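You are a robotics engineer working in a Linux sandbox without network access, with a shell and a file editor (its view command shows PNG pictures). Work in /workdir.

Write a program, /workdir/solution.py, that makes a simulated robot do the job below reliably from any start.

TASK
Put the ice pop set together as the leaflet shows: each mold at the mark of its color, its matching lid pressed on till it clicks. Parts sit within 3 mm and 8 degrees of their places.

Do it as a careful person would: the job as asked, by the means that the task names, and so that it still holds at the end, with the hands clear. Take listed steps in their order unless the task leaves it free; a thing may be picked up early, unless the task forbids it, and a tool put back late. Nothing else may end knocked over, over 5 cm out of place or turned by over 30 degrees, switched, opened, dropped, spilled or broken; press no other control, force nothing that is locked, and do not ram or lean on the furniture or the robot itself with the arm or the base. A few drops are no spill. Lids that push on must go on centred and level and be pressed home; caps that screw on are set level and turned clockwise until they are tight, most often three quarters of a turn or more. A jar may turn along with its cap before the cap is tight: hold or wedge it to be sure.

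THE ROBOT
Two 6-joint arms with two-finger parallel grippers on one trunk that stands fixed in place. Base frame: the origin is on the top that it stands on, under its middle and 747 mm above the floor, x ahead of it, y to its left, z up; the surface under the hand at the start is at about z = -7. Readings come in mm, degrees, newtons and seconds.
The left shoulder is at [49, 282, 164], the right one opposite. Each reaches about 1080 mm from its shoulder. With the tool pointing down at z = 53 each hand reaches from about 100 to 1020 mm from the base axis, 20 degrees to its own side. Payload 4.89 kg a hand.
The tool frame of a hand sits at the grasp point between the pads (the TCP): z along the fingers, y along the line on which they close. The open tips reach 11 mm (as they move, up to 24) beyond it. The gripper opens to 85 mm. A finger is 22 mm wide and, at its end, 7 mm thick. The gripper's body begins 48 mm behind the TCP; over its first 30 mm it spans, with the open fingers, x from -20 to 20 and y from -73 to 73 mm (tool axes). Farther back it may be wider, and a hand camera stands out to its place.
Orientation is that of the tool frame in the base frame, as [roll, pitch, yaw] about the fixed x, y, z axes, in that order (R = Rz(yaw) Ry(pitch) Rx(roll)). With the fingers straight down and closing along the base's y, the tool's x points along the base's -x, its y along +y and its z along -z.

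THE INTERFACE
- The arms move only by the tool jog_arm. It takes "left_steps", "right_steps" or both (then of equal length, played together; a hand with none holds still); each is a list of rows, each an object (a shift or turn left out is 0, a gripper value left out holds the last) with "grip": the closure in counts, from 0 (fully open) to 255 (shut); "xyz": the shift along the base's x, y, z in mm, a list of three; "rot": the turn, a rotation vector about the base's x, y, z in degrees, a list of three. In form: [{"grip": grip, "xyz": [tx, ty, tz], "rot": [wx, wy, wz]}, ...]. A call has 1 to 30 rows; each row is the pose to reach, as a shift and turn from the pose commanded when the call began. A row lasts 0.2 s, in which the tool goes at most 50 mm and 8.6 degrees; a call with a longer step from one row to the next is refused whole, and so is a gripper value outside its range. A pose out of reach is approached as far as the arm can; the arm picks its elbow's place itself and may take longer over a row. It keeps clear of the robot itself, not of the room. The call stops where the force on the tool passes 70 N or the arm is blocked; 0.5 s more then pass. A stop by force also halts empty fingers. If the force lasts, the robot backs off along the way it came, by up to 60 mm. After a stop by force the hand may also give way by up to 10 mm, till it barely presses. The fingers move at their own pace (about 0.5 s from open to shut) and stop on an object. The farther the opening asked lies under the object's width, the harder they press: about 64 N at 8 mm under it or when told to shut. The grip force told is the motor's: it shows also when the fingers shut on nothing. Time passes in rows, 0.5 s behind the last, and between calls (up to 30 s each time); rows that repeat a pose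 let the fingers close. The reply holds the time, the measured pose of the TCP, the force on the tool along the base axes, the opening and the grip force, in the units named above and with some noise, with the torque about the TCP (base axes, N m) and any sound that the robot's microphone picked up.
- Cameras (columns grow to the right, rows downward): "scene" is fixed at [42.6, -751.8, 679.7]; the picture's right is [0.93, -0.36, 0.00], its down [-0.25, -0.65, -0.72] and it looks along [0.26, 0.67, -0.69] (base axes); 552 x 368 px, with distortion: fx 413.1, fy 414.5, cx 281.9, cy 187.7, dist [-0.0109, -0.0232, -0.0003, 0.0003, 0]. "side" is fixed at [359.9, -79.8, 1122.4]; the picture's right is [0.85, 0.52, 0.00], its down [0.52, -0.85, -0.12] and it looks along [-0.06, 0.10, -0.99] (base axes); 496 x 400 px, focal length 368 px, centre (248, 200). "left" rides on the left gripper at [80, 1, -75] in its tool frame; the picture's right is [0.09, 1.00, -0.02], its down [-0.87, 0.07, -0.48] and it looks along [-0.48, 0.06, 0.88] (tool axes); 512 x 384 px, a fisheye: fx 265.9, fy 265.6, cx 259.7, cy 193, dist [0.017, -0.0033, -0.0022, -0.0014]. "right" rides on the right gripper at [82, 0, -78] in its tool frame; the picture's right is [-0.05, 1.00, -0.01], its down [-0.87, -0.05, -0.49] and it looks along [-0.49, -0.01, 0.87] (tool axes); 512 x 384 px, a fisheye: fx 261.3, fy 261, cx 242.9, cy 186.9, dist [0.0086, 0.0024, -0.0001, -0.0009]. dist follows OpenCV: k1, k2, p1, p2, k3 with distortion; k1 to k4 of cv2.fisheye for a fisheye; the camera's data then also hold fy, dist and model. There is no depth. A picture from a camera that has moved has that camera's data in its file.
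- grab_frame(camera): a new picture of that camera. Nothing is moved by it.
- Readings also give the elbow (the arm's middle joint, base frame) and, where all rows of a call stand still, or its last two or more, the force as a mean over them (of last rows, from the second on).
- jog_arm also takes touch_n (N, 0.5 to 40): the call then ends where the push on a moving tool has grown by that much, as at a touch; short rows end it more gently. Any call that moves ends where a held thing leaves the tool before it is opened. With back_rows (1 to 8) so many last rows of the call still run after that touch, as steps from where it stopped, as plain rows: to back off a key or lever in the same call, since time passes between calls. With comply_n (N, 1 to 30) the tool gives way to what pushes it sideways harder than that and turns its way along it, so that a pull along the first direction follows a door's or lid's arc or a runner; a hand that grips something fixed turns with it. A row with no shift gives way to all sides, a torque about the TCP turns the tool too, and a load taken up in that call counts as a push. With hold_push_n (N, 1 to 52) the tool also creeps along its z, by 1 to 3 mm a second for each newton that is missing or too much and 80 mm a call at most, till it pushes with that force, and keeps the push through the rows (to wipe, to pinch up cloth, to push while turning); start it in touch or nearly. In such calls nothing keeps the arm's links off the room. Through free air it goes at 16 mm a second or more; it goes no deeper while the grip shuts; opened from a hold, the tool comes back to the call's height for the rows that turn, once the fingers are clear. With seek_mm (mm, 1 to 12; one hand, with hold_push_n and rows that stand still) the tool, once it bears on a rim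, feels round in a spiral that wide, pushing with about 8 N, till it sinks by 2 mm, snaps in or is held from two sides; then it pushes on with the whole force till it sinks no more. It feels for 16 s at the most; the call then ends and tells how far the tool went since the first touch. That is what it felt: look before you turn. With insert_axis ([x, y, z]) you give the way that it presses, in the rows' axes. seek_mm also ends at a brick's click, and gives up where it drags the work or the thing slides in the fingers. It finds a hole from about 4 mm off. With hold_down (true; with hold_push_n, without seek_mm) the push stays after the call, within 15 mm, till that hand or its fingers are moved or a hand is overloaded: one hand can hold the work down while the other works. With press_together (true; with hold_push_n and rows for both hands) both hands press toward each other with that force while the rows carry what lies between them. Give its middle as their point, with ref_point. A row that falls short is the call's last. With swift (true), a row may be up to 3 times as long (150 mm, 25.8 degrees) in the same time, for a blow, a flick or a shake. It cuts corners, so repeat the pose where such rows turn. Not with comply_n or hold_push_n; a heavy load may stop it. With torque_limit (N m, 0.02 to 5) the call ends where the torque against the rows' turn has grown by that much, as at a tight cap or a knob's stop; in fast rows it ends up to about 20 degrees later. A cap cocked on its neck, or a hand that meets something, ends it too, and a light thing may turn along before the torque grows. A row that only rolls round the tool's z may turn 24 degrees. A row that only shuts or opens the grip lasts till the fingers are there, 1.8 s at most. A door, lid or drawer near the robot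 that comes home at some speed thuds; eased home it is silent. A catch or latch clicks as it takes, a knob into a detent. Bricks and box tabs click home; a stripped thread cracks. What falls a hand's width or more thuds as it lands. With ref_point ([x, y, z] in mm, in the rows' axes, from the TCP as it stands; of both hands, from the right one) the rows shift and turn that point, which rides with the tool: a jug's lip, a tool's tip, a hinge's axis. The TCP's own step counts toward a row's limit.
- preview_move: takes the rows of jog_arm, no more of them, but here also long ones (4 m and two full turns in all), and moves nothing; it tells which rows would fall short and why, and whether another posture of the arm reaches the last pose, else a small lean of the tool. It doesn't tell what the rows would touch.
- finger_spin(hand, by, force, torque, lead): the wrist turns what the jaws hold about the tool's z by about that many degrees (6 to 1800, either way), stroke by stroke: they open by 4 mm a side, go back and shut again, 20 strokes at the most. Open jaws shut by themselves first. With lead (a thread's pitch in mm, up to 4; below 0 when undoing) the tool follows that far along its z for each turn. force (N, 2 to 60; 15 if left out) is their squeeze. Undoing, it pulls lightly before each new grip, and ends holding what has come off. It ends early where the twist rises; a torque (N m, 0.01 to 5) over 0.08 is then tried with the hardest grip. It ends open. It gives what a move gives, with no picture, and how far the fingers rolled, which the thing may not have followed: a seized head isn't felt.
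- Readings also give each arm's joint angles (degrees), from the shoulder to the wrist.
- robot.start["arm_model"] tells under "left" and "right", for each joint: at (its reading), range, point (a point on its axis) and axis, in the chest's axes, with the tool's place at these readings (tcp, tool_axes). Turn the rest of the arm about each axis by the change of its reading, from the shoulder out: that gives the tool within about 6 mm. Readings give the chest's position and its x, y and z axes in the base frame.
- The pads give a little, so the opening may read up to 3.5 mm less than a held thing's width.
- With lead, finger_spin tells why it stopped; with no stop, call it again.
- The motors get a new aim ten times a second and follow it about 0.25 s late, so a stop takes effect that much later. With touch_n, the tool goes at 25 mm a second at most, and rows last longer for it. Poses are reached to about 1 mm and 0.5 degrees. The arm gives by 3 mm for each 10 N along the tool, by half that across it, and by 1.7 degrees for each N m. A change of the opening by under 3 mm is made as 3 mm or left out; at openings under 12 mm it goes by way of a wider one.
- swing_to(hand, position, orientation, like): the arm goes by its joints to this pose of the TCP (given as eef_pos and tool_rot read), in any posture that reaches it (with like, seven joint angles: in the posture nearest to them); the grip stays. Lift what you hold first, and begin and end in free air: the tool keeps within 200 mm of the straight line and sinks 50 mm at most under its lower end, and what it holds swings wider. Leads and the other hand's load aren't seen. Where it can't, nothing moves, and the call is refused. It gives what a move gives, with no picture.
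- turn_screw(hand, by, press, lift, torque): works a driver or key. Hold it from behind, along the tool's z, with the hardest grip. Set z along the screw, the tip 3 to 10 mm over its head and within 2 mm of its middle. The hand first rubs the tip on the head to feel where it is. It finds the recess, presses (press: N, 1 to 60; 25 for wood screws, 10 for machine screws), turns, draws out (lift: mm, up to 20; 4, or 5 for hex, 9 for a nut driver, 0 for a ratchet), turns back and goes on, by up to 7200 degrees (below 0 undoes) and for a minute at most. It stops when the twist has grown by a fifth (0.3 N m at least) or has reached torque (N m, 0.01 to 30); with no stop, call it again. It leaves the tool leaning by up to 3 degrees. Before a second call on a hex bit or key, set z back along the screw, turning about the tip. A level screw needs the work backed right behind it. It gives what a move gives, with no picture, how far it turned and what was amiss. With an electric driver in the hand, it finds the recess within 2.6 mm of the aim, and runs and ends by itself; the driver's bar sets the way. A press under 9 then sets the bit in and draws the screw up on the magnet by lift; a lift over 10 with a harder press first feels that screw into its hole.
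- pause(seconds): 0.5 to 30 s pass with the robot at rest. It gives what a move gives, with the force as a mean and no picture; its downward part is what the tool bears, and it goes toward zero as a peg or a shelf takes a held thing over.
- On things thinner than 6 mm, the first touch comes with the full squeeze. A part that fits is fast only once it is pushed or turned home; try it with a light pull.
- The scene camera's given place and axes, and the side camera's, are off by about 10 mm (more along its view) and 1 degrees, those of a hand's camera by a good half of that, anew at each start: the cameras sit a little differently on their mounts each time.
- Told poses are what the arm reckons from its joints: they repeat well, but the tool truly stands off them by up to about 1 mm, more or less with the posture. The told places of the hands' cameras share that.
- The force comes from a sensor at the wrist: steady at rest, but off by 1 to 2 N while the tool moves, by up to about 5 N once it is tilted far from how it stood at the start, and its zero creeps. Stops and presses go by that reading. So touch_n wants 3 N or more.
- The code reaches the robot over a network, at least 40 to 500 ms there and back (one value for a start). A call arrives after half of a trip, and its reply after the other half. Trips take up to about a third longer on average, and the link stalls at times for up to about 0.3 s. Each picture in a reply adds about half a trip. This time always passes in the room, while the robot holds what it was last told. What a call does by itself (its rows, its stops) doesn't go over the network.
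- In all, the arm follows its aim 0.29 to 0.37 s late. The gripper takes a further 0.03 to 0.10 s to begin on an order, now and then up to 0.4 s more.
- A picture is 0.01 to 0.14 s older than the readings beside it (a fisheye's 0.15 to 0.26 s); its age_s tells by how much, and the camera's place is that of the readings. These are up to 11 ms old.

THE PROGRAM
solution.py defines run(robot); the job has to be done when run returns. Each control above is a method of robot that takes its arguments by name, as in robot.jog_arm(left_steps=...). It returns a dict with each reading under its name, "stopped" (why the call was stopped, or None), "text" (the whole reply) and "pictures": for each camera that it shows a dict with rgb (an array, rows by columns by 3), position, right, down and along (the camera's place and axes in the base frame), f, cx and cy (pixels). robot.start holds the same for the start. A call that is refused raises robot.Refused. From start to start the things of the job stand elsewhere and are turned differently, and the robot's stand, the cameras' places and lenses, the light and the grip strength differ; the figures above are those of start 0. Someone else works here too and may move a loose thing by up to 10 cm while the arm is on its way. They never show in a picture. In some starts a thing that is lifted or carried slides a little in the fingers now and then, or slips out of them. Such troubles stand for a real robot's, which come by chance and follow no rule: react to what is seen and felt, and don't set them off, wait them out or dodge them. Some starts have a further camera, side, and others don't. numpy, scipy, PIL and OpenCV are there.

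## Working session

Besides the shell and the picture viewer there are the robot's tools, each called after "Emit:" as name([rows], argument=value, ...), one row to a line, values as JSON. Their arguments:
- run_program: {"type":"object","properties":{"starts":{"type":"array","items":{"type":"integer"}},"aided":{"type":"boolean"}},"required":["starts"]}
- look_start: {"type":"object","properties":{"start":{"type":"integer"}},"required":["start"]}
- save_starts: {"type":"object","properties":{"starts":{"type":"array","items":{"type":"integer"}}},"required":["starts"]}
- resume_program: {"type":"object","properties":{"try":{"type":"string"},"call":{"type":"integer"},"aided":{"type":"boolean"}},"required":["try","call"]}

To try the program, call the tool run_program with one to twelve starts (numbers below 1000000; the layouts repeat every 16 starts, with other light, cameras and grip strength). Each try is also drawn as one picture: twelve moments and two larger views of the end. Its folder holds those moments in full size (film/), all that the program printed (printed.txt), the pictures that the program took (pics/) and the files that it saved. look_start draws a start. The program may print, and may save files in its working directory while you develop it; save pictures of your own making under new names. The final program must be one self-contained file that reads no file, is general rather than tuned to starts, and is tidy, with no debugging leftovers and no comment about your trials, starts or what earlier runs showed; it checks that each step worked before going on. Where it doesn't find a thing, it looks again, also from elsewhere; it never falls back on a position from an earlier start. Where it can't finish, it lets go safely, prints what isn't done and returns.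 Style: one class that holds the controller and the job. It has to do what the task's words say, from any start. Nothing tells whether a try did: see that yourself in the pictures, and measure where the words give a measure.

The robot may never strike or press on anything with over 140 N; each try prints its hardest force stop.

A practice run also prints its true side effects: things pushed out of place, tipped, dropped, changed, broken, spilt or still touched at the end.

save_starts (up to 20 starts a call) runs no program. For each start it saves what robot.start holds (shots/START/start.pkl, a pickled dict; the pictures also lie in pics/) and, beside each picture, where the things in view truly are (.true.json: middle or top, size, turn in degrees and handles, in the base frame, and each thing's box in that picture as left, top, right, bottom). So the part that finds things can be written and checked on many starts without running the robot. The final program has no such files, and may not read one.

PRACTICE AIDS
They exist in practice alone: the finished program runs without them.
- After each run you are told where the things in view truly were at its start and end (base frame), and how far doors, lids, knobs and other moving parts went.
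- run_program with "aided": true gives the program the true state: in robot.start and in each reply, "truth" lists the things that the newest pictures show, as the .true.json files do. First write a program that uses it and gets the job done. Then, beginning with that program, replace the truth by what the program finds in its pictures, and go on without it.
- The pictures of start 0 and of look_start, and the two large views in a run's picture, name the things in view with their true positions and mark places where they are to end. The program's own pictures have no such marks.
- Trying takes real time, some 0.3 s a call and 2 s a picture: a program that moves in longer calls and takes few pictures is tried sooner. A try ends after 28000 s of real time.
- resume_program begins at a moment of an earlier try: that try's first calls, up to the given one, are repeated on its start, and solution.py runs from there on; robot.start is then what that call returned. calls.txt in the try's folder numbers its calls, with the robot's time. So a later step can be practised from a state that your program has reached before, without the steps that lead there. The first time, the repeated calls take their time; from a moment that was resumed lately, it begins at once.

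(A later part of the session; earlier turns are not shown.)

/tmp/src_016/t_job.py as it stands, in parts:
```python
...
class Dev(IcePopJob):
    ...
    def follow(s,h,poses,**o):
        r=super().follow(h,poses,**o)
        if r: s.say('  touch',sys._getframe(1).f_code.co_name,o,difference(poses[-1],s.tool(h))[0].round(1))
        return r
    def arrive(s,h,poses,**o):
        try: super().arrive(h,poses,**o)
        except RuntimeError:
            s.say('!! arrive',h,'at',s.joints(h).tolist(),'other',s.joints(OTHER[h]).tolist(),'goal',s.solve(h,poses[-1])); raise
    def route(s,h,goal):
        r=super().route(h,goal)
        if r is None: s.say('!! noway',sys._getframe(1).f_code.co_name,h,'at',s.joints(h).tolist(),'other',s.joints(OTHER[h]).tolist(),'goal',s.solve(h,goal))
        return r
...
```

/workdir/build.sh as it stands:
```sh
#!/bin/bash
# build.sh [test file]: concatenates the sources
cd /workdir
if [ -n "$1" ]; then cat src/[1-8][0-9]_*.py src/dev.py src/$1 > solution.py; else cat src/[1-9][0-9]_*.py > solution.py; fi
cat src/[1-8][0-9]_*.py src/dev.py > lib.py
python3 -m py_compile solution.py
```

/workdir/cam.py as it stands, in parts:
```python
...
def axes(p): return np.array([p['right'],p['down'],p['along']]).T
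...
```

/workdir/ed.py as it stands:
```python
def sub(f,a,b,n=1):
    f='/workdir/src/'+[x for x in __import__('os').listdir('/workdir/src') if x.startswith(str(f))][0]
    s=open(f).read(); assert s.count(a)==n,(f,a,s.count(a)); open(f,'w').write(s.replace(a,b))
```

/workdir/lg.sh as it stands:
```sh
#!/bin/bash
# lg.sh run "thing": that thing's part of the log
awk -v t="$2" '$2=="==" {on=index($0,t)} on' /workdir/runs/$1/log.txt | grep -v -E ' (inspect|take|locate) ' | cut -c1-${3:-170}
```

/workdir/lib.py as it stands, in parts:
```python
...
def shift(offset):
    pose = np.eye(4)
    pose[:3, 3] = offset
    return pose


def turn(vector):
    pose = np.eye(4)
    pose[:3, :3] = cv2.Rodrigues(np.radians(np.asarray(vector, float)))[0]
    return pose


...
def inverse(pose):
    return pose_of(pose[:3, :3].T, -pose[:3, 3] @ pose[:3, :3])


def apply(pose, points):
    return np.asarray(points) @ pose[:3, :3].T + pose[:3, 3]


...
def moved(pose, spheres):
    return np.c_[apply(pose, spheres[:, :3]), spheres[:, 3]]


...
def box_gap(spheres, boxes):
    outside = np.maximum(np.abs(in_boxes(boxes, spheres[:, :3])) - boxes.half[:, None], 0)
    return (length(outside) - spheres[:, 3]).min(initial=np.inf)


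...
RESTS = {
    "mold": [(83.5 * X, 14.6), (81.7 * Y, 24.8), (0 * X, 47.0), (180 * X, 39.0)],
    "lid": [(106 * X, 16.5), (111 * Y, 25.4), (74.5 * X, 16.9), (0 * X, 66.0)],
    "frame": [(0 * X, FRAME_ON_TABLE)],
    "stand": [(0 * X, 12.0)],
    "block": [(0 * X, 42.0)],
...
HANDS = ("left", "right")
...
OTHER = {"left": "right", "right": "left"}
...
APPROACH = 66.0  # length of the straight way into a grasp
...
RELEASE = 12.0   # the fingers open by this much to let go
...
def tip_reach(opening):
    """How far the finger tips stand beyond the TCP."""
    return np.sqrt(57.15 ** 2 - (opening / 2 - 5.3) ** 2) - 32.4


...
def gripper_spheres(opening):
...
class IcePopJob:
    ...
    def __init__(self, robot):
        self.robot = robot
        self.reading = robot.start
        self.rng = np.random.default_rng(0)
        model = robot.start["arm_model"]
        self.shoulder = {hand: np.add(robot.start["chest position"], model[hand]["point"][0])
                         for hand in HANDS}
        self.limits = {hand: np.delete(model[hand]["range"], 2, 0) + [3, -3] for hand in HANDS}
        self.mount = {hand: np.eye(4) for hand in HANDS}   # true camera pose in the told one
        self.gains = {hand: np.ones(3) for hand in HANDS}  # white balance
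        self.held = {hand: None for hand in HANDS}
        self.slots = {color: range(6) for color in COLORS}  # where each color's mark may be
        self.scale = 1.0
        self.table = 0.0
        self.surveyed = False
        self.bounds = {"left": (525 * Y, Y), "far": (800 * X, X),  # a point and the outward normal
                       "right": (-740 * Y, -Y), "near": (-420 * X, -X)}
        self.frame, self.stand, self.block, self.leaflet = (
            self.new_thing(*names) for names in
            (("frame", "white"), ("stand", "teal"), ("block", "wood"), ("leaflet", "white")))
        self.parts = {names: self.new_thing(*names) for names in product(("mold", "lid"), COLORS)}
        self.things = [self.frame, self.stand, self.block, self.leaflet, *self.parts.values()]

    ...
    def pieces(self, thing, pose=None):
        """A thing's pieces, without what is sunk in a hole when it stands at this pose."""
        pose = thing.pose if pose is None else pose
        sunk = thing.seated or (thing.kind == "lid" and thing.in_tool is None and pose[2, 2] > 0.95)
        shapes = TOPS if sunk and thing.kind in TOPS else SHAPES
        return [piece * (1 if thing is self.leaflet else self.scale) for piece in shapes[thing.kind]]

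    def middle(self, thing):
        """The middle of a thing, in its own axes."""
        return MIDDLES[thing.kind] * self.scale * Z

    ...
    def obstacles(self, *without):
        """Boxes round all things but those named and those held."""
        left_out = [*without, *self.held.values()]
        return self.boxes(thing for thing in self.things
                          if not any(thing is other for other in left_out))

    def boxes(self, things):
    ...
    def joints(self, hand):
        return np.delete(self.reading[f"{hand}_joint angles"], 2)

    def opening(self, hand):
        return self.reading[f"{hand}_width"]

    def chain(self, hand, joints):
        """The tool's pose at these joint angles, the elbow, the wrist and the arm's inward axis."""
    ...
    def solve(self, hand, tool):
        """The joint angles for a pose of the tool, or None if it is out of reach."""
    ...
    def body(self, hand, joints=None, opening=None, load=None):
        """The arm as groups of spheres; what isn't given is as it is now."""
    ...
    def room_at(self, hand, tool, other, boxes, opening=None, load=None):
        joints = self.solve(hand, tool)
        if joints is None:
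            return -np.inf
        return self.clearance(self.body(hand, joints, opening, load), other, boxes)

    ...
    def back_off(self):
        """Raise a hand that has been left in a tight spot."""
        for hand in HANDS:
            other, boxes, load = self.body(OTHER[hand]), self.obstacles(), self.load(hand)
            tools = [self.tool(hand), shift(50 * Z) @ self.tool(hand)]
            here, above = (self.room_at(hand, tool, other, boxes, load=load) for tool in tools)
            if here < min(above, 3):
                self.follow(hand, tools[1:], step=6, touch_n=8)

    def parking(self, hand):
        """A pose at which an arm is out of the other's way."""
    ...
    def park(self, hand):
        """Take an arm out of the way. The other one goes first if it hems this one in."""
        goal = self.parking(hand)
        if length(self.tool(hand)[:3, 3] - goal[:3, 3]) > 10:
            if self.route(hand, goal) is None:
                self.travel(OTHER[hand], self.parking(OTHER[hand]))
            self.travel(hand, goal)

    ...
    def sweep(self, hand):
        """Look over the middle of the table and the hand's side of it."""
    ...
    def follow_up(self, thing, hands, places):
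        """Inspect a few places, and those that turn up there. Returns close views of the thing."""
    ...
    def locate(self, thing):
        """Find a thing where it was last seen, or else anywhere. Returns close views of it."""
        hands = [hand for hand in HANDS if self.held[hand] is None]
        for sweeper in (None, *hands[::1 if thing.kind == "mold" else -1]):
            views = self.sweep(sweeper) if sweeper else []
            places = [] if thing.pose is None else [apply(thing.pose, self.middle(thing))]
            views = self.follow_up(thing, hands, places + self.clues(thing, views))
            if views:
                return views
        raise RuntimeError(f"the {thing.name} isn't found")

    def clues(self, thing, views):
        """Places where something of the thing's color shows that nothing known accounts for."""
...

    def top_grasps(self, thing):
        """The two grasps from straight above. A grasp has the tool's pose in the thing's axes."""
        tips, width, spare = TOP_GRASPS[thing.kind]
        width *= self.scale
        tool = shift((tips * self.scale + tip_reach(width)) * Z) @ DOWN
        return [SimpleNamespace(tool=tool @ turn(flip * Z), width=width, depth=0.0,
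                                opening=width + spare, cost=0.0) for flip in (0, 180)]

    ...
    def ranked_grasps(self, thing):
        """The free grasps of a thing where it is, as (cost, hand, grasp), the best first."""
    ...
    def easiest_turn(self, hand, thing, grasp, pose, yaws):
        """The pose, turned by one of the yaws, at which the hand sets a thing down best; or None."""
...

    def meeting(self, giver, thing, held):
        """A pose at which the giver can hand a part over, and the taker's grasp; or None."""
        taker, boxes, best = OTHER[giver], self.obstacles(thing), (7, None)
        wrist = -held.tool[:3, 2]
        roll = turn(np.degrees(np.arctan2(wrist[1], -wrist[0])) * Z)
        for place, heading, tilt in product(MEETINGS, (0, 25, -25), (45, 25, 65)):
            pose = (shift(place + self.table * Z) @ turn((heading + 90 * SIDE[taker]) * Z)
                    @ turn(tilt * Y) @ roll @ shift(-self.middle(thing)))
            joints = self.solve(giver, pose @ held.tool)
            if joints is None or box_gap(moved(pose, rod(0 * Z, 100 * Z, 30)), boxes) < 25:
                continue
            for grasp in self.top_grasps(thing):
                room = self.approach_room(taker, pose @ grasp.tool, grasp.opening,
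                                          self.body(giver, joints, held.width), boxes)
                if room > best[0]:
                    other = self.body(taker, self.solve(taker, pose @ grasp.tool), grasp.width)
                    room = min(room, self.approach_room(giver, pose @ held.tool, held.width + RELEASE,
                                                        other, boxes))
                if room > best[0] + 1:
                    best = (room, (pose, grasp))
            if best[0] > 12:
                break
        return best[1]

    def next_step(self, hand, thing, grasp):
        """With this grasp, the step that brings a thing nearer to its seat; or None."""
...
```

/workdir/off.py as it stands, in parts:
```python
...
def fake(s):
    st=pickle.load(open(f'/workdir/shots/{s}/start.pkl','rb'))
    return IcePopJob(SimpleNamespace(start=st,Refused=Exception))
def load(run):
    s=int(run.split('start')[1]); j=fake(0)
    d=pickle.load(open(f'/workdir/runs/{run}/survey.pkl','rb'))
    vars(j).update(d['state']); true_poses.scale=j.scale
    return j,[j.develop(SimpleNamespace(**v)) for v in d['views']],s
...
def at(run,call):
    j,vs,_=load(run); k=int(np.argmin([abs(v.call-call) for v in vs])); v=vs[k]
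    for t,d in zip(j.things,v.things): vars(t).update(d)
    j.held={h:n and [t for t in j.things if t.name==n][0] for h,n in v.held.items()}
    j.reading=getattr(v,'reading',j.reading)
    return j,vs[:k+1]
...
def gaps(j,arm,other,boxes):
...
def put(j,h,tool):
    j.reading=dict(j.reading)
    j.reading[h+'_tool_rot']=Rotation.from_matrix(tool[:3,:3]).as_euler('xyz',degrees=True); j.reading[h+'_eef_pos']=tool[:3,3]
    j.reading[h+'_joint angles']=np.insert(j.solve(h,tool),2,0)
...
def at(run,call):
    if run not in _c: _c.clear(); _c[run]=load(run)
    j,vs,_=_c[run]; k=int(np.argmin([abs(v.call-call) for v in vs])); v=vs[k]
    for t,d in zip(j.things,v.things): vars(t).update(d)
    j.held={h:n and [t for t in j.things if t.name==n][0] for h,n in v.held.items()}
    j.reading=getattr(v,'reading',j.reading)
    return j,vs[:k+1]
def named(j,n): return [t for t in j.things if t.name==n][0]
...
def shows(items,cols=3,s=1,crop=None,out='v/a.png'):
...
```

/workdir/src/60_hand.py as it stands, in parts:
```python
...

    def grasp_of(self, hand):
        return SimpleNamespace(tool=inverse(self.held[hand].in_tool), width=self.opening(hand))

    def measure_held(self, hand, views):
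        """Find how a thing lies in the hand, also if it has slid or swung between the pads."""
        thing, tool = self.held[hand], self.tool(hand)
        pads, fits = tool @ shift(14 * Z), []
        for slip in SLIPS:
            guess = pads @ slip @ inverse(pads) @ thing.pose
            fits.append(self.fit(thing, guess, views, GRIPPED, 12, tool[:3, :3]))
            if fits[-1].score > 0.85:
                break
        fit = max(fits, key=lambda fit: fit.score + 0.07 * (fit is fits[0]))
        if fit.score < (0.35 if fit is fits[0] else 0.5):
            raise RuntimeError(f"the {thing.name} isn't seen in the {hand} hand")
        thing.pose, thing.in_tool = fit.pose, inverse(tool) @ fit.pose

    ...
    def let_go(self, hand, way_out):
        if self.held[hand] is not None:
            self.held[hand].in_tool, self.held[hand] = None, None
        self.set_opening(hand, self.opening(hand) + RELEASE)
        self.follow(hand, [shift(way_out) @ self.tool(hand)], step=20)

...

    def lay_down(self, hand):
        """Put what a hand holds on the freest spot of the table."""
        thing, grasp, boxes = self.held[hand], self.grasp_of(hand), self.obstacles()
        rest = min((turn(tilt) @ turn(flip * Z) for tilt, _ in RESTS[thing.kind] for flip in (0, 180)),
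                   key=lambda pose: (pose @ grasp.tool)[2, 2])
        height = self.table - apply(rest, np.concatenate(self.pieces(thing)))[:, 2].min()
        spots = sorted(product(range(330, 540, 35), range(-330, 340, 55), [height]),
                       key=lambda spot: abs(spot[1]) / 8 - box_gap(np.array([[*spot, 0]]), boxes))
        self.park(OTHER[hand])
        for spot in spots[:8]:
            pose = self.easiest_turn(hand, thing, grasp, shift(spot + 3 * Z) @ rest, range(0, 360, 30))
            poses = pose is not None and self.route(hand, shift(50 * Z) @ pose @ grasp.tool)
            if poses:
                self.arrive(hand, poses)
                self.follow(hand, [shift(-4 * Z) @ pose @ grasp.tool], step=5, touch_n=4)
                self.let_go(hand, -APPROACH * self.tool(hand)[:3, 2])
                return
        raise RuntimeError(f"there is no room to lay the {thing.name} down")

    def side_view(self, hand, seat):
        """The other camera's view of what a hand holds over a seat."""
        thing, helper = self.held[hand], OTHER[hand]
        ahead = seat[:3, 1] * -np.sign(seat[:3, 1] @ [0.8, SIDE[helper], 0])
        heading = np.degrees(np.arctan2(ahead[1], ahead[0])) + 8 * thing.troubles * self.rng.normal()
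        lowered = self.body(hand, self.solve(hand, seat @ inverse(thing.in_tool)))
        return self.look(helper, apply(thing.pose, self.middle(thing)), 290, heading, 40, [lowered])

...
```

```bash
cd /workdir && python3 - <<'E'
from ed import sub
sub(10,'''        self.surveyed = False
''','''        self.surveyed = False
        self.headroom = 0.0  # kept free above level things, on which a lost part may stand
''')
sub(10,'''        return self.boxes(thing for thing in self.things
                          if not any(thing is other for other in left_out))
''','''        boxes = self.boxes(thing for thing in self.things
                           if not any(thing is other for other in left_out))
        boxes.centre[boxes.axes[:, 2, 2] > 0.95] += self.headroom * Z
        return boxes
''')
sub(20,'''            tools = [self.tool(hand), shift(50 * Z) @ self.tool(hand)]
            here, above = (self.room_at(hand, tool, other, boxes, load=load) for tool in tools)
            if here < min(above, 3):
                self.follow(hand, tools[1:], step=6, touch_n=8)
''','''            tools = [shift(up * Z) @ self.tool(hand) for up in (0, 50, 100)]
            best = np.argmax([min(self.room_at(hand, tool, other, boxes, load=load), 3) for tool in tools])
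            if best:
                self.follow(hand, [tools[best]], step=6, touch_n=8)
''')
sub(40,'''        for sweeper in (None, *hands[::1 if thing.kind == "mold" else -1]):
            views = self.sweep(sweeper) if sweeper else []
            places = [] if thing.pose is None else [apply(thing.pose, self.middle(thing))]
            views = self.follow_up(thing, hands, places + self.clues(thing, views))
            if views:
                return views
        raise''','''        self.headroom = 80.0 if thing.troubles else 0.0
        try:
            self.back_off()
            for sweeper in (None, *hands[::1 if thing.kind == "mold" else -1]):
                views = self.sweep(sweeper) if sweeper else []
                places = [] if thing.pose is None else [apply(thing.pose, self.middle(thing))]
                views = self.follow_up(thing, hands, places + self.clues(thing, views))
                if views:
                    return views
        finally:
            self.headroom = 0.0
        raise''')
sub(60,'''        """Find how a thing lies in the hand, also if it has slid or swung between the pads."""
''','''        """Find how a thing lies in the hand, also if it has slid or swung, unless the fingers hide it."""
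''')
sub(60,'''            if fits[-1].score > 0.85:
                break
''','''            if not fits[0].seen:
                return
            if fits[-1].score > 0.85:
                break
''')
s=open('src/60_hand.py').read()
a=s.index('    def lay_down(self, hand):'); b=s.index('    def side_view(')
s=s[:a]+'''    def lay_down(self, hand):
        """Put what a hand holds on the freest spot of the table."""
        self.park(OTHER[hand])
        for tool in islice(self.layings(hand), 8):
            poses = self.route(hand, shift(50 * Z) @ tool)
            if poses:
                self.arrive(hand, poses)
                self.follow(hand, [shift(-7 * Z) @ tool], step=5, touch_n=4)
                self.let_go(hand, -APPROACH * self.tool(hand)[:3, 2])
                return
        raise RuntimeError(f"there is no room to lay the {self.held[hand].name} down")

'''+s[b:]
s=s.replace('''    def grasp_of(self, hand):
        return SimpleNamespace(tool=inverse(self.held[hand].in_tool), width=self.opening(hand))

''','')
open('src/60_hand.py','w').write(s)
sub(50,'''    def top_grasps(self, thing):
        """The two grasps from straight above. A grasp has the tool's pose in the thing's axes."""
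''','''    def grasp_of(self, hand):
        """The hand's grasp on what it holds. A grasp has the tool's pose in the thing's axes."""
        return SimpleNamespace(tool=inverse(self.held[hand].in_tool), width=self.opening(hand))

    def top_grasps(self, thing):
        """The two grasps from straight above."""
''')
sub(50,'''    def meeting(self, giver''','''    def layings(self, hand):
        """Poses of the tool at which what it holds, or else its fingers, are just above the table."""
        thing, grasp, boxes = self.held[hand], self.grasp_of(hand), self.obstacles()
        fingers = moved(grasp.tool, gripper_spheres(round(grasp.width + RELEASE)))
        spheres = np.r_[fingers, np.pad(np.concatenate(self.pieces(thing)), ((0, 0), (0, 1)))]
        rests = [turn(tilt) @ turn(flip * Z) for tilt, _ in RESTS[thing.kind] for flip in (0, 180)]
        spots = sorted(product(range(330, 540, 35), range(-330, 340, 55), [self.table]),
                       key=lambda spot: abs(spot[1]) / 8 - box_gap(np.array([[*spot, 0]]), boxes))
        for rest in sorted(rests, key=lambda rest: (rest @ grasp.tool)[2, 2]):
            height = 3 - (moved(rest, spheres) @ [0, 0, 1, -1]).min()
            for spot in spots[:8]:
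                pose = shift(spot + height * Z) @ rest
                pose = self.easiest_turn(hand, thing, grasp, pose, range(0, 360, 30))
                if pose is not None:
                    yield pose @ grasp.tool

    def meeting(self, giver''')
E
./build.sh t_job.py; cat > a.py <<'E'
from off import *
j,w=at('017_start39',693)
h='right'; print(j.tool(h), j.held)
print(gaps(j,j.body(h,load=j.load(h)),j.body('left'),j.obstacles()))
for up in (20,50,100):
    q=j.solve(h,shift(up*Z)@j.tool(h)); print(up,q, q is not None and gaps(j,j.body(h,q,load=j.load(h)),j.body('left'),j.obstacles()))
for T in islice(j.layings(h),3):
    t0=time.time(); r=j.route(h,shift(50*Z)@T); print(T[:3,3],r and len(r),time.time()-t0)
    for q in np.linspace(j.joints(h),j.solve(h,shift(150*Z)@T),12): print(j.chain(h,q)[0][:3,3].round(),gaps(j,j.body(h,q,load=j.load(h)),j.body('left'),j.obstacles()))
    break
pickle.dump({k:x for k,x in vars(j).items() if k!='robot'},open('/tmp/tight39.pkl','wb'))
E
python3 a.py
```

```text
[[  -0.68   -0.65    0.34  -49.9 ]
 [  -0.71    0.7    -0.1  -219.2 ]
 [  -0.18   -0.31   -0.93   97.  ]
 [   0.      0.      0.      1.  ]] {'right': namespace(kind='lid', color='purple', name='purple lid', pose=array([[  -0.12,   -0.64,    0.76,  -63.85],
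       [  -0.5 ,    0.7 ,    0.51, -231.95],
       [  -0.86,   -0.32,   -0.4 ,   95.99],
       [   0.  ,    0.  ,    0.  ,    1.  ]]), merit=np.float64(101.30108207567726), in_tool=array([[ 0.58, -0.  , -0.81, 18.74],
       [-0.  ,  1.  , -0.  ,  0.42],
       [ 0.81,  0.01,  0.58, -2.58],
       [ 0.  ,  0.  ,  0.  ,  1.  ]]), width=np.float64(3.266192437534006), seated=False, clicked=False, troubles=5), 'left': None}
{'right': 57}
20 [103.73 -24.77 143.44 107.91 108.03  60.98] {'right': 41}
50 [103.73 -27.58 139.9  101.56 108.03  60.98] {'right': 23}
100 [103.73 -30.56 133.55  92.23 108.03  60.98] {'right': 4}
[346.46 339.06  39.04] None 2.4303436279296875
[ -50. -220.   97.] {'right': 57}
[ -50. -159.  123.] {'trunk': 62}
[-42. -97. 145.] {'trunk': 13}
[-27. -35. 164.] {'trunk': -48}
[ -4.  27. 179.] {'trunk': -69}
[ 27.  86. 191.] {'trunk': -44, 'other': 64}
[ 65. 142. 199.] {'trunk': -13, 'other': 23}
[111. 194. 203.] {'trunk': 41, 'other': -19}
[162. 241. 205.] {'other': 6}
[219. 281. 202.] {'other': 27}
[281. 314. 197.] {'other': 51}
[346. 339. 189.] {'other': 21}
```

```bash
cd /workdir && python3 - <<'E'
from ed import sub
sub(20,'''                detour = (start + end) / 2 + self.rng.normal(0, [20, 15, 20, 25, 20, 50])
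''','''                shares = np.repeat(self.rng.random(4), [1, 3, 1, 1])
                spread = self.rng.uniform(0.3, 1.2) * np.array([20, 15, 20, 25, 20, 50])
                detour = self.rng.normal(start + shares * (end - start), spread)
''')
E
./build.sh t_job.py; cat > a.py <<'E'
from off import *
j=fake(0); vars(j).update(pickle.load(open('/tmp/tight39.pkl','rb')))
h='right'
for T in islice(j.layings(h),8):
    t0=time.time(); r=j.route(h,shift(50*Z)@T); print(T[:3,3],r and len(r),time.time()-t0)
j,w=at('017_start32',1075); t=j.held['right']
print(j.next_step('right',t,j.grasp_of('right')), j.grasp_of('right'))
t.in_tool=shift(5*X)@t.in_tool
for T in islice(j.layings(h),3):
    t0=time.time(); r=j.route(h,shift(50*Z)@T); print(T[:3,3],r and len(r),time.time()-t0)
j,w=at('017_start32',1067); t=named(j,'green lid')
R=j.ranked_grasps(t); print(len(R)); 
for c,h,g in R[:12]: print(round(c,1),h,round(g.width),apply(g.tool,tip_reach(g.width)*Z).round(),g.tool[2,:3].round(2),bool(j.next_step(h,t,g)))
E
python3 a.py; sed -n 1,40p plan_test.py
```

```text
[346.46 339.06  39.04] None 3.013406276702881
[339.72 291.07  39.04] None 3.0640671253204346
[374.72 291.07  39.04] None 2.8587725162506104
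[383.93 339.72  39.04] None 3.2849762439727783
[374.72 236.07  39.04] None 2.9778501987457275
[339.72 236.07  39.04] 62 1.9997103214263916
[409.72 291.07  39.04] 60 2.455132007598877
[320.43 314.23  48.93] 71 1.875335454940796
functools.partial(<bound method IcePopJob.hand_over of <lib.IcePopJob object at 0x7f2f546fae90>>, 'right', array([[ -0.98,  -0.19,   0.  , 440.  ],
       [  0.13,  -0.69,   0.71, -40.4 ],
       [ -0.13,   0.69,   0.71,  82.94],
       [  0.  ,   0.  ,   0.  ,   1.  ]]), namespace(tool=array([[ 1.  ,  0.  ,  0.  ,  0.  ],
       [ 0.  , -1.  ,  0.  ,  0.  ],
       [ 0.  ,  0.  , -1.  , 84.39],
       [ 0.  ,  0.  ,  0.  ,  1.  ]]), width=np.float64(12.029646127626918), depth=0.0, opening=np.float64(34.02964612762692), cost=0.0)) namespace(tool=array([[-0.07,  0.98,  0.17, -1.58],
       [ 0.4 ,  0.19, -0.9 , 10.24],
       [-0.91,  0.  , -0.41, 18.39],
       [ 0.  ,  0.  ,  0.  ,  1.  ]]), width=12.2)
[349.92 328.79  24.66] 47 0.07219672203063965
[382.86 338.91  24.66] 50 0.5431575775146484
[376.01 291.65  24.66] 48 0.52288818359375
39
19.1 right 12 [  2. -12.   8.] [-0.91 -0.   -0.41] True
24.0 right 12 [ 1. -3. 24.] [ 0.98  0.   -0.21] False
24.0 right 12 [ 1. -3. 24.] [-0.98 -0.   -0.21] True
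24.6 right 12 [  5. -12.  25.] [1. 0. 0.] False
24.6 right 12 [  5. -12.  25.] [-1. -0.  0.] True
25.6 right 12 [  4. -10.  23.] [-0.98 -0.   -0.21] True
26.8 left 12 [  2. -13.  25.] [1. 0. 0.] False
26.8 left 12 [  2. -13.  25.] [-1. -0.  0.] True
27.6 right 12 [  5. -12.  13.] [1. 0. 0.] False
27.6 right 12 [  5. -12.  13.] [-1. -0.  0.] True
27.8 left 12 [  2. -12.  22.] [-0.98 -0.   -0.21] True
28.5 right 12 [  5. -12.  10.] [-0.98 -0.   -0.21] True
from off import *
import sys
from multiprocessing import Pool
def one(s):
    j=world(s); t0=time.process_time(); out=[]
    for t in [j.frame,*j.parts.values()]:
        if t.pose is None: continue
        for h in HANDS: put(j,h,j.parking(h)); j.reading[h+'_width']=45
        c=apply(t.pose,j.middle(t))
        try: h,g=next(j.choices(t))
        except StopIteration: out.append('\n   %s(%d,%d):NONE'%(t.kind,*c[:2])); continue
        st=j.next_step(h,t,g); way=st.func.__name__ if st else 'table'
        room=j.approach_room(h,t.pose@g.tool,g.opening,j.parked(OTHER[h]),j.obstacles(t))
        ok=j.route(h,t.pose@g.tool@shift(-APPROACH*Z)) is not None
        if g.cost<12 and room>4 and way!='table' and ok: out.append(h[0]+way[0])
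        else: out.append('\n   %s(%d,%d):%s %s cost%.1f room%.0f tilt%.0f z%.0f %s'%(t.kind,*c[:2],h[0],way,g.cost,room,180-zxz(t.pose@g.tool)[4],g.tool[2,3],'' if ok else 'NOWAY'))
        if t is j.frame: j.frame.pose=j.seat(t); j.slots={c:[k] for k,c in enumerate(COLORS)}
    return '%d %.0fs '%(s,time.process_time()-t0)+' '.join(sorted(out,reverse=True))
for r in Pool(4).map(one,[int(a) for a in sys.argv[1:]] or LAYOUTS,1): print(r)
```

```bash
cd /workdir && sed -i 's/Pool(4)/Pool(2)/' plan_test.py && python3 plan_test.py; ./build.sh t_fault2.py
```

```text
0 12s rs rs rh rh rh rh ls lh lh lh lh 
   mold(152,164):l table cost7.2 room7 tilt18 z36  
   lid(220,-430):r hand_over cost15.7 room13 tilt41 z18 
1 10s rs rs rs rh rh rh rh rh rh lh lh lh lh
18 10s rs rs rh rh rh lh lh lh lh lh lh 
   lid(386,-460):r hand_over cost13.2 room26 tilt4 z52  
   lid(350,-407):r table cost13.8 room10 tilt9 z52 
3 9s rs rs rh rh rh rh rh rh rh lh lh lh lh
4 8s rs rh rh rh rh ls lh lh lh lh lh lh 
   lid(80,-250):r hand_over cost20.6 room25 tilt22 z22 
5 16s rs rs rh rh rh rh rh rh ls lh lh lh 
   mold(464,487):l table cost5.5 room26 tilt6 z42 
6 10s rs rh rh rh ls lh lh lh lh lh 
   mold(210,325):l hand_over cost14.6 room28 tilt21 z34  
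   lid(232,-349):r set_in cost14.8 room25 tilt18 z89  
   lid(171,-344):r set_in cost17.4 room9 tilt42 z87 
7 11s rs rs rs rh rh rh ls lh lh lh lh lh 
   mold(183,270):l table cost9.2 room9 tilt30 z46 
8 7s rs rs rs rs rh rh rh lh lh lh lh lh 
   lid(188,-368):r hand_over cost24.3 room11 tilt28 z5 
9 11s rs rs rs rh rh lh lh lh lh lh lh 
   lid(385,-194):r table cost13.7 room17 tilt4 z81  
   lid(172,-283):r set_in cost14.8 room16 tilt18 z95 
10 17s rs rs rh rh rh rh lh lh lh lh lh 
   lid(254,-412):l set_in cost0.0 room10 tilt0 z81 NOWAY 
   lid(220,-231):r hand_over cost14.5 room4 tilt16 z23 
11 8s rs rs rs rh rh rh rh lh lh lh lh lh lh
12 11s rs rh rh rh rh ls lh lh lh lh lh lh lh
13 15s rs rs rh rh lh lh lh lh lh 
   mold(307,185):l hand_over cost12.7 room6 tilt6 z25  
   lid(424,-278):r table cost13.7 room17 tilt4 z78  
   lid(238,-313):r set_in cost13.4 room17 tilt6 z93  
   lid(232,-447):r set_in cost15.8 room16 tilt27 z91 
14 11s rs rs rs rh rh rh rh ls lh lh lh lh lh
15 9s rs rh rh rh rh rh ls lh lh lh lh lh 
   lid(284,-371):r hand_over cost16.2 room5 tilt28 z52 
```

Emit:
run_program(starts=[32,39,44,58], aided=true)

```text
start 32: the program ran to its end; ended at 2338 s after 1237 calls; force stops 0; side effects: pop mold orange was dropped, not set down; picture: runs/019_start32/film.png
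truly, at the start (base frame, mm): ice pop stand middle [286.0, -5.0, 29.0], turned -71.0 degrees; mold frame middle [456.0, 69.0, 13.0], turned -64.0 degrees; ice pop mold middle [218.0, 254.0, 8.0], turned -89.0 degrees; ice pop mold middle [156.0, 163.0, 8.0], turned -113.0 degrees; ice pop mold middle [185.0, 371.0, 8.0], turned -84.0 degrees; ice pop mold middle [316.0, 443.0, 8.0], turned -63.0 degrees; ice pop mold middle [346.0, 216.0, 8.0], turned -77.0 degrees; ice pop mold middle [341.0, 310.0, 8.0], turned -90.0 degrees; stick lid middle [431.0, -422.0, 12.0], turned 136.0 degrees; stick lid middle [510.0, -241.0, 12.0], turned 16.0 degrees; stick lid middle [310.0, -232.0, 51.0], turned 101.0 degrees; stick lid middle [215.0, -439.0, 12.0], turned 147.0 degrees; stick lid middle [614.0, -294.0, 12.0], turned -55.0 degrees; stick lid middle [249.0, -243.0, 51.0], turned 101.0 degrees; ice pop set leaflet middle [673.0, 63.0, 124.0], turned -78.0 degrees; drying block middle [318.0, -275.0, 22.0], turned -79.0 degrees
truly, at the end (base frame, mm): ice pop stand middle [286.0, -5.0, 29.0], turned -71.0 degrees; mold frame middle [286.0, -5.0, 73.0], turned 109.0 degrees; ice pop mold middle [339.0, -62.0, 48.0], turned -71.0 degrees; ice pop mold middle [317.0, 6.0, 48.0], turned 110.0 degrees; ice pop mold middle [293.0, 72.0, 48.0], turned 110.0 degrees; ice pop mold middle [279.0, -82.0, 48.0], turned -71.0 degrees; ice pop mold middle [256.0, -16.0, 48.0], turned 110.0 degrees; ice pop mold middle [232.0, 50.0, 48.0], turned 110.0 degrees; stick lid middle [431.0, -422.0, 12.0], turned 136.0 degrees; stick lid middle [510.0, -241.0, 12.0], turned 16.0 degrees; stick lid middle [310.0, -230.0, 51.0], turned 100.0 degrees; stick lid middle [279.0, -82.0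, 85.0], turned 109.0 degrees; stick lid middle [256.0, -16.0, 85.0], turned 110.0 degrees; stick lid middle [-84.0, 89.0, 16.0], turned 13.0 degrees
green mold: the green mold has slipped from the left hand
green mold: the green mold has slipped from the right hand
yellow mold: the yellow mold has slipped from the left hand
yellow mold: the yellow mold has slipped from the left hand
orange mold: the orange mold has slipped from the left hand
orange mold: the orange mold has slipped from the right hand
orange mold: no hand can get at the orange mold
red mold: the red mold has slipped from the right hand
red mold: the red mold has slipped from the right hand
yellow mold: the right hand hasn't got hold of the yellow mold
purple lid: the purple lid has slipped from the right hand
purple lid: the left camera finds no free viewpoint
purple lid: the left camera finds no free viewpoint
purple lid: the left camera finds no free viewpoint
purple lid: the left camera finds no free viewpoint
purple lid: the left camera finds no free viewpoint
blue lid: the blue lid has slid in the right hand
blue lid: the blue lid has slipped from the left hand
blue lid: the blue lid has slipped from the right hand
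green lid: the green lid has slipped from the right hand
purple lid: the left camera finds no free viewpoint
purple lid: the left camera finds no free viewpoint
purple lid: the left camera finds no free viewpoint
purple lid: the left camera finds no free viewpoint
purple lid: the left camera finds no free viewpoint
purple lid: the left camera finds no free viewpoint
Giving up: a step of the leaflet can't be finished
Not in place: purple lid, yellow lid, orange lid, red lid

start 39: the program ran to its end; ended at 2848 s after 1441 calls; force stops 0; side effects: none; picture: runs/019_start39/film.png
truly, at the start (base frame, mm): ice pop stand middle [231.0, -71.0, 24.0], turned -3.0 degrees; mold frame middle [438.0, -52.0, 9.0], turned 88.0 degrees; ice pop mold middle [430.0, 232.0, 4.0], turned -82.0 degrees; ice pop mold middle [479.0, 125.0, 4.0], turned -120.0 degrees; ice pop mold middle [272.0, 392.0, 4.0], turned -110.0 degrees; ice pop mold middle [254.0, 150.0, 4.0], turned 55.0 degrees; ice pop mold middle [180.0, 271.0, 4.0], turned 82.0 degrees; ice pop mold middle [397.0, 375.0, 4.0], turned -118.0 degrees; stick lid middle [306.0, -392.0, 44.0], turned -90.0 degrees; stick lid middle [516.0, -236.0, 8.0], turned 147.0 degrees; stick lid middle [248.0, -382.0, 44.0], turned 80.0 degrees; stick lid middle [262.0, -301.0, 44.0], turned 74.0 degrees; stick lid middle [494.0, -366.0, 8.0], turned -120.0 degrees; stick lid middle [348.0, -226.0, 8.0], turned -102.0 degrees; ice pop set leaflet middle [687.0, -35.0, 120.0], turned -92.0 degrees
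truly, at the end (base frame, mm): ice pop stand middle [236.0, -71.0, 24.0], turned -5.0 degrees; mold frame middle [236.0, -71.0, 65.0], turned 175.0 degrees; ice pop mold middle [304.0, -47.0, 41.0], turned 175.0 degrees; ice pop mold middle [240.0, -41.0, 41.0], turned 176.0 degrees; ice pop mold middle [174.0, -35.0, 41.0], turned -4.0 degrees; ice pop mold middle [298.0, -106.0, 41.0], turned 175.0 degrees; ice pop mold middle [233.0, -100.0, 41.0], turned -5.0 degrees; ice pop mold middle [169.0, -94.0, 41.0], turned 175.0 degrees; stick lid middle [304.0, -47.0, 76.0], turned -5.0 degrees; stick lid middle [240.0, -41.0, 76.0], turned 176.0 degrees; stick lid middle [174.0, -35.0, 76.0], turned 176.0 degrees; stick lid middle [298.0, -106.0, 76.0], turned 176.0 degrees; stick lid middle [233.0, -100.0, 76.0], turned -4.0 degrees; stick lid middle [169.0, -94.0, 76.0], turned -5.0 degrees
purple mold: the purple mold has slipped from the right hand
blue mold: the blue mold has slipped from the left hand
blue mold: the blue mold has slipped from the left hand
green mold: the green mold has slipped from the left hand
orange mold: the orange mold has slipped from the right hand
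orange mold: the orange mold has slipped from the left hand
red mold: the red mold has slipped from the right hand
red mold: the red mold has slipped from the left hand
blue lid: the blue lid has slipped from the left hand
blue lid: the blue lid has slipped from the right hand
blue lid: the white frame wasn't where it had been
green lid: the green lid has slipped from the right hand
yellow lid: the yellow lid has slipped from the left hand
yellow lid: the yellow lid has slipped from the right hand
orange lid: the orange lid has slipped from the right hand
The set is put together.

start 44: the program ran to its end; ended at 3269 s after 1595 calls; force stops 0; side effects: none; picture: runs/019_start44/film.png
truly, at the start (base frame, mm): ice pop stand middle [231.0, 102.0, 27.0], turned -20.0 degrees; mold frame middle [469.0, 139.0, 11.0], turned -107.0 degrees; ice pop mold middle [426.0, 351.0, 6.0], turned -103.0 degrees; ice pop mold middle [287.0, 276.0, 6.0], turned -71.0 degrees; ice pop mold middle [274.0, 425.0, 6.0], turned 62.0 degrees; ice pop mold middle [397.0, 429.0, 6.0], turned 85.0 degrees; ice pop mold middle [533.0, 433.0, 6.0], turned 84.0 degrees; ice pop mold middle [280.0, 534.0, 6.0], turned 82.0 degrees; stick lid middle [380.0, -210.0, 48.0], turned 92.0 degrees; stick lid middle [469.0, -66.0, 19.0], turned -70.0 degrees; stick lid middle [163.0, -109.0, 10.0], turned -178.0 degrees; stick lid middle [193.0, -244.0, 10.0], turned 159.0 degrees; stick lid middle [609.0, -158.0, 10.0], turned -175.0 degrees; stick lid middle [422.0, -36.0, 10.0], turned -48.0 degrees; ice pop set leaflet middle [720.0, 173.0, 118.0], turned -90.0 degrees; drying block middle [379.0, -167.0, 20.0], turned -88.0 degrees
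truly, at the end (base frame, mm): ice pop stand middle [229.0, 100.0, 27.0], turned -24.0 degrees; mold frame middle [229.0, 100.0, 70.0], turned -24.0 degrees; ice pop mold middle [153.0, 101.0, 45.0], turned 156.0 degrees; ice pop mold middle [217.0, 72.0, 45.0], turned -23.0 degrees; ice pop mold middle [279.0, 44.0, 45.0], turned 156.0 degrees; ice pop mold middle [179.0, 157.0, 45.0], turned 156.0 degrees; ice pop mold middle [242.0, 129.0, 45.0], turned -24.0 degrees; ice pop mold middle [305.0, 101.0, 45.0], turned 156.0 degrees; stick lid middle [153.0, 101.0, 81.0], turned 156.0 degrees; stick lid middle [217.0, 72.0, 81.0], turned -22.0 degrees; stick lid middle [279.0, 44.0, 81.0], turned 156.0 degrees; stick lid middle [179.0, 157.0, 81.0], turned -24.0 degrees; stick lid middle [242.0, 129.0, 81.0], turned 157.0 degrees; stick lid middle [305.0, 101.0, 81.0], turned 155.0 degrees
white frame: the white frame has slipped from the left hand
purple mold: the purple mold has slipped from the left hand
green mold: the green mold has slipped from the right hand
green mold: the green mold has slipped from the right hand
yellow mold: the yellow mold has slipped from the right hand
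orange mold: the orange mold has slipped from the right hand
orange mold: the right hand hasn't got hold of the orange mold
orange mold: the orange mold isn't seen in the left hand
orange mold: the orange mold isn't seen in the left hand
orange mold: the orange mold has slipped from the right hand
red mold: the red mold has slipped from the right hand
purple lid: the purple lid has slipped from the right hand
blue lid: the blue lid has slipped from the left hand
green lid: the green lid has slipped from the right hand
yellow lid: the yellow lid has slipped from the right hand
yellow lid: the yellow lid has slipped from the left hand
red lid: the red lid has slipped from the right hand
The set is put together.

start 58: the program ran to its end; ended at 2190 s after 1205 calls; force stops 0; side effects: pop lid purple was dropped, not set down; picture: runs/019_start58/film.png
truly, at the start (base frame, mm): ice pop stand middle [269.0, -60.0, 24.0], turned -102.0 degrees; mold frame middle [492.0, -84.0, 9.0], turned -100.0 degrees; ice pop mold middle [418.0, 242.0, 5.0], turned -102.0 degrees; ice pop mold middle [451.0, 350.0, 5.0], turned -101.0 degrees; ice pop mold middle [325.0, 365.0, 5.0], turned -59.0 degrees; ice pop mold middle [457.0, 161.0, 5.0], turned 91.0 degrees; ice pop mold middle [172.0, 195.0, 5.0], turned 70.0 degrees; ice pop mold middle [280.0, 204.0, 5.0], turned -85.0 degrees; stick lid middle [391.0, -508.0, 8.0], turned 44.0 degrees; stick lid middle [430.0, -276.0, 8.0], turned -5.0 degrees; stick lid middle [212.0, -228.0, 8.0], turned 71.0 degrees; stick lid middle [306.0, -326.0, 44.0], turned 83.0 degrees; stick lid middle [583.0, -338.0, 8.0], turned 136.0 degrees; stick lid middle [254.0, -413.0, 44.0], turned -73.0 degrees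; ice pop set leaflet middle [689.0, -54.0, 123.0], turned -96.0 degrees; drying block middle [309.0, -368.0, 18.0], turned -86.0 degrees
truly, at the end (base frame, mm): ice pop stand middle [269.0, -60.0, 24.0], turned -103.0 degrees; mold frame middle [269.0, -60.0, 65.0], turned 77.0 degrees; ice pop mold middle [283.0, -132.0, 42.0], turned -103.0 degrees; ice pop mold middle [298.0, -67.0, 42.0], turned 78.0 degrees; ice pop mold middle [313.0, -3.0, 42.0], turned 75.0 degrees; ice pop mold middle [225.0, -117.0, 42.0], turned 77.0 degrees; ice pop mold middle [239.0, -54.0, 42.0], turned -102.0 degrees; ice pop mold middle [254.0, 10.0, 42.0], turned 77.0 degrees; stick lid middle [283.0, -132.0, 76.0], turned 77.0 degrees; stick lid middle [298.0, -67.0, 76.0], turned -103.0 degrees; stick lid middle [313.0, -3.0, 76.0], turned -106.0 degrees; stick lid middle [225.0, -117.0, 76.0], turned -103.0 degrees; stick lid middle [239.0, -54.0, 76.0], turned -103.0 degrees; stick lid middle [254.0, 10.0, 76.0], turned -102.0 degrees
blue mold: the blue mold has slipped from the left hand
yellow mold: the yellow mold has slipped from the right hand
orange mold: the orange mold has slipped from the right hand
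orange mold: the orange mold has slipped from the right hand
red mold: the red mold has slipped from the left hand
purple lid: the purple lid has slipped from the left hand
green lid: the green lid has slipped from the right hand
yellow lid: the yellow lid has slipped from the right hand
yellow lid: the yellow lid has slipped from the left hand
yellow lid: the yellow lid has slipped from the right hand
not seated yellow lid
orange lid: the orange lid has slipped from the right hand
red lid: the red lid has slipped from the left hand
The set is put together.
```

```bash
cd /workdir && ./build.sh t_job.py; ./lg.sh 019_start32 "purple lid" 200 | head -30; grep -E 'inspect|sweep' runs/019_start32/log.txt | awk '$1>930 && $1<1040' | head -20; cat > a.py <<'E'
from off import *
j,w=at('019_start32',1230); t=named(j,'purple lid')
print(t.pose, t.merit)
for h in HANDS: put(j,h,j.parking(h))
t.pose=shift([-84,89,16])@turn(13*Z)@turn(106*X)@shift(-48.3*j.scale*Z); t.pose[2,3]-=4
R=j.ranked_grasps(t); print(len(R))
for c,h,g in R[:5]: print(round(c,1),h,round(g.width),bool(j.next_step(h,t,g)),bool(j.route(h,t.pose@g.tool@shift(-APPROACH*Z))))
shows([('019_start32',v.call) for v in w[-6:]])
E
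python3 a.py
```

```text
932 == purple lid
940 pick purple lid
944   fit pick purple lid score 0.91 seen 1.00 moved 0.1 0.1 err 1.4 0.6
949   width 12.2 want 12.1 cost 0.0 43.4 [0.8, 1.1, 0.7]
952   fit measure_held purple lid score 0.98 seen 0.46 moved 2.0 0.6 err 3.1 1.6
952 set_in right 
953 !! inject drop purple lid
957 !! error in set_in the purple lid has slipped from the right hand
1212 == purple lid
1237 cpu 210.043952663
932 inspect purple lid right 
957 inspect purple lid left 
966 inspect purple lid left 
971 !! error in inspect the left camera finds no free viewpoint
971 inspect purple lid left 
975 !! error in inspect the left camera finds no free viewpoint
975 inspect purple lid left 
979 !! error in inspect the left camera finds no free viewpoint
979 inspect purple lid left 
983 !! error in inspect the left camera finds no free viewpoint
983 inspect purple lid left 
987 !! error in inspect the left camera finds no free viewpoint
987 inspect blue lid right 
[[  0.35   0.16  -0.92 -22.12]
 [  0.06  -0.99  -0.15  99.97]
 [ -0.93  -0.01  -0.36  39.35]
 [  0.     0.     0.     1.  ]] 22.86407640376698
3
14.0 right 12 True False
14.6 right 12 False False
28.8 left 12 True False
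```

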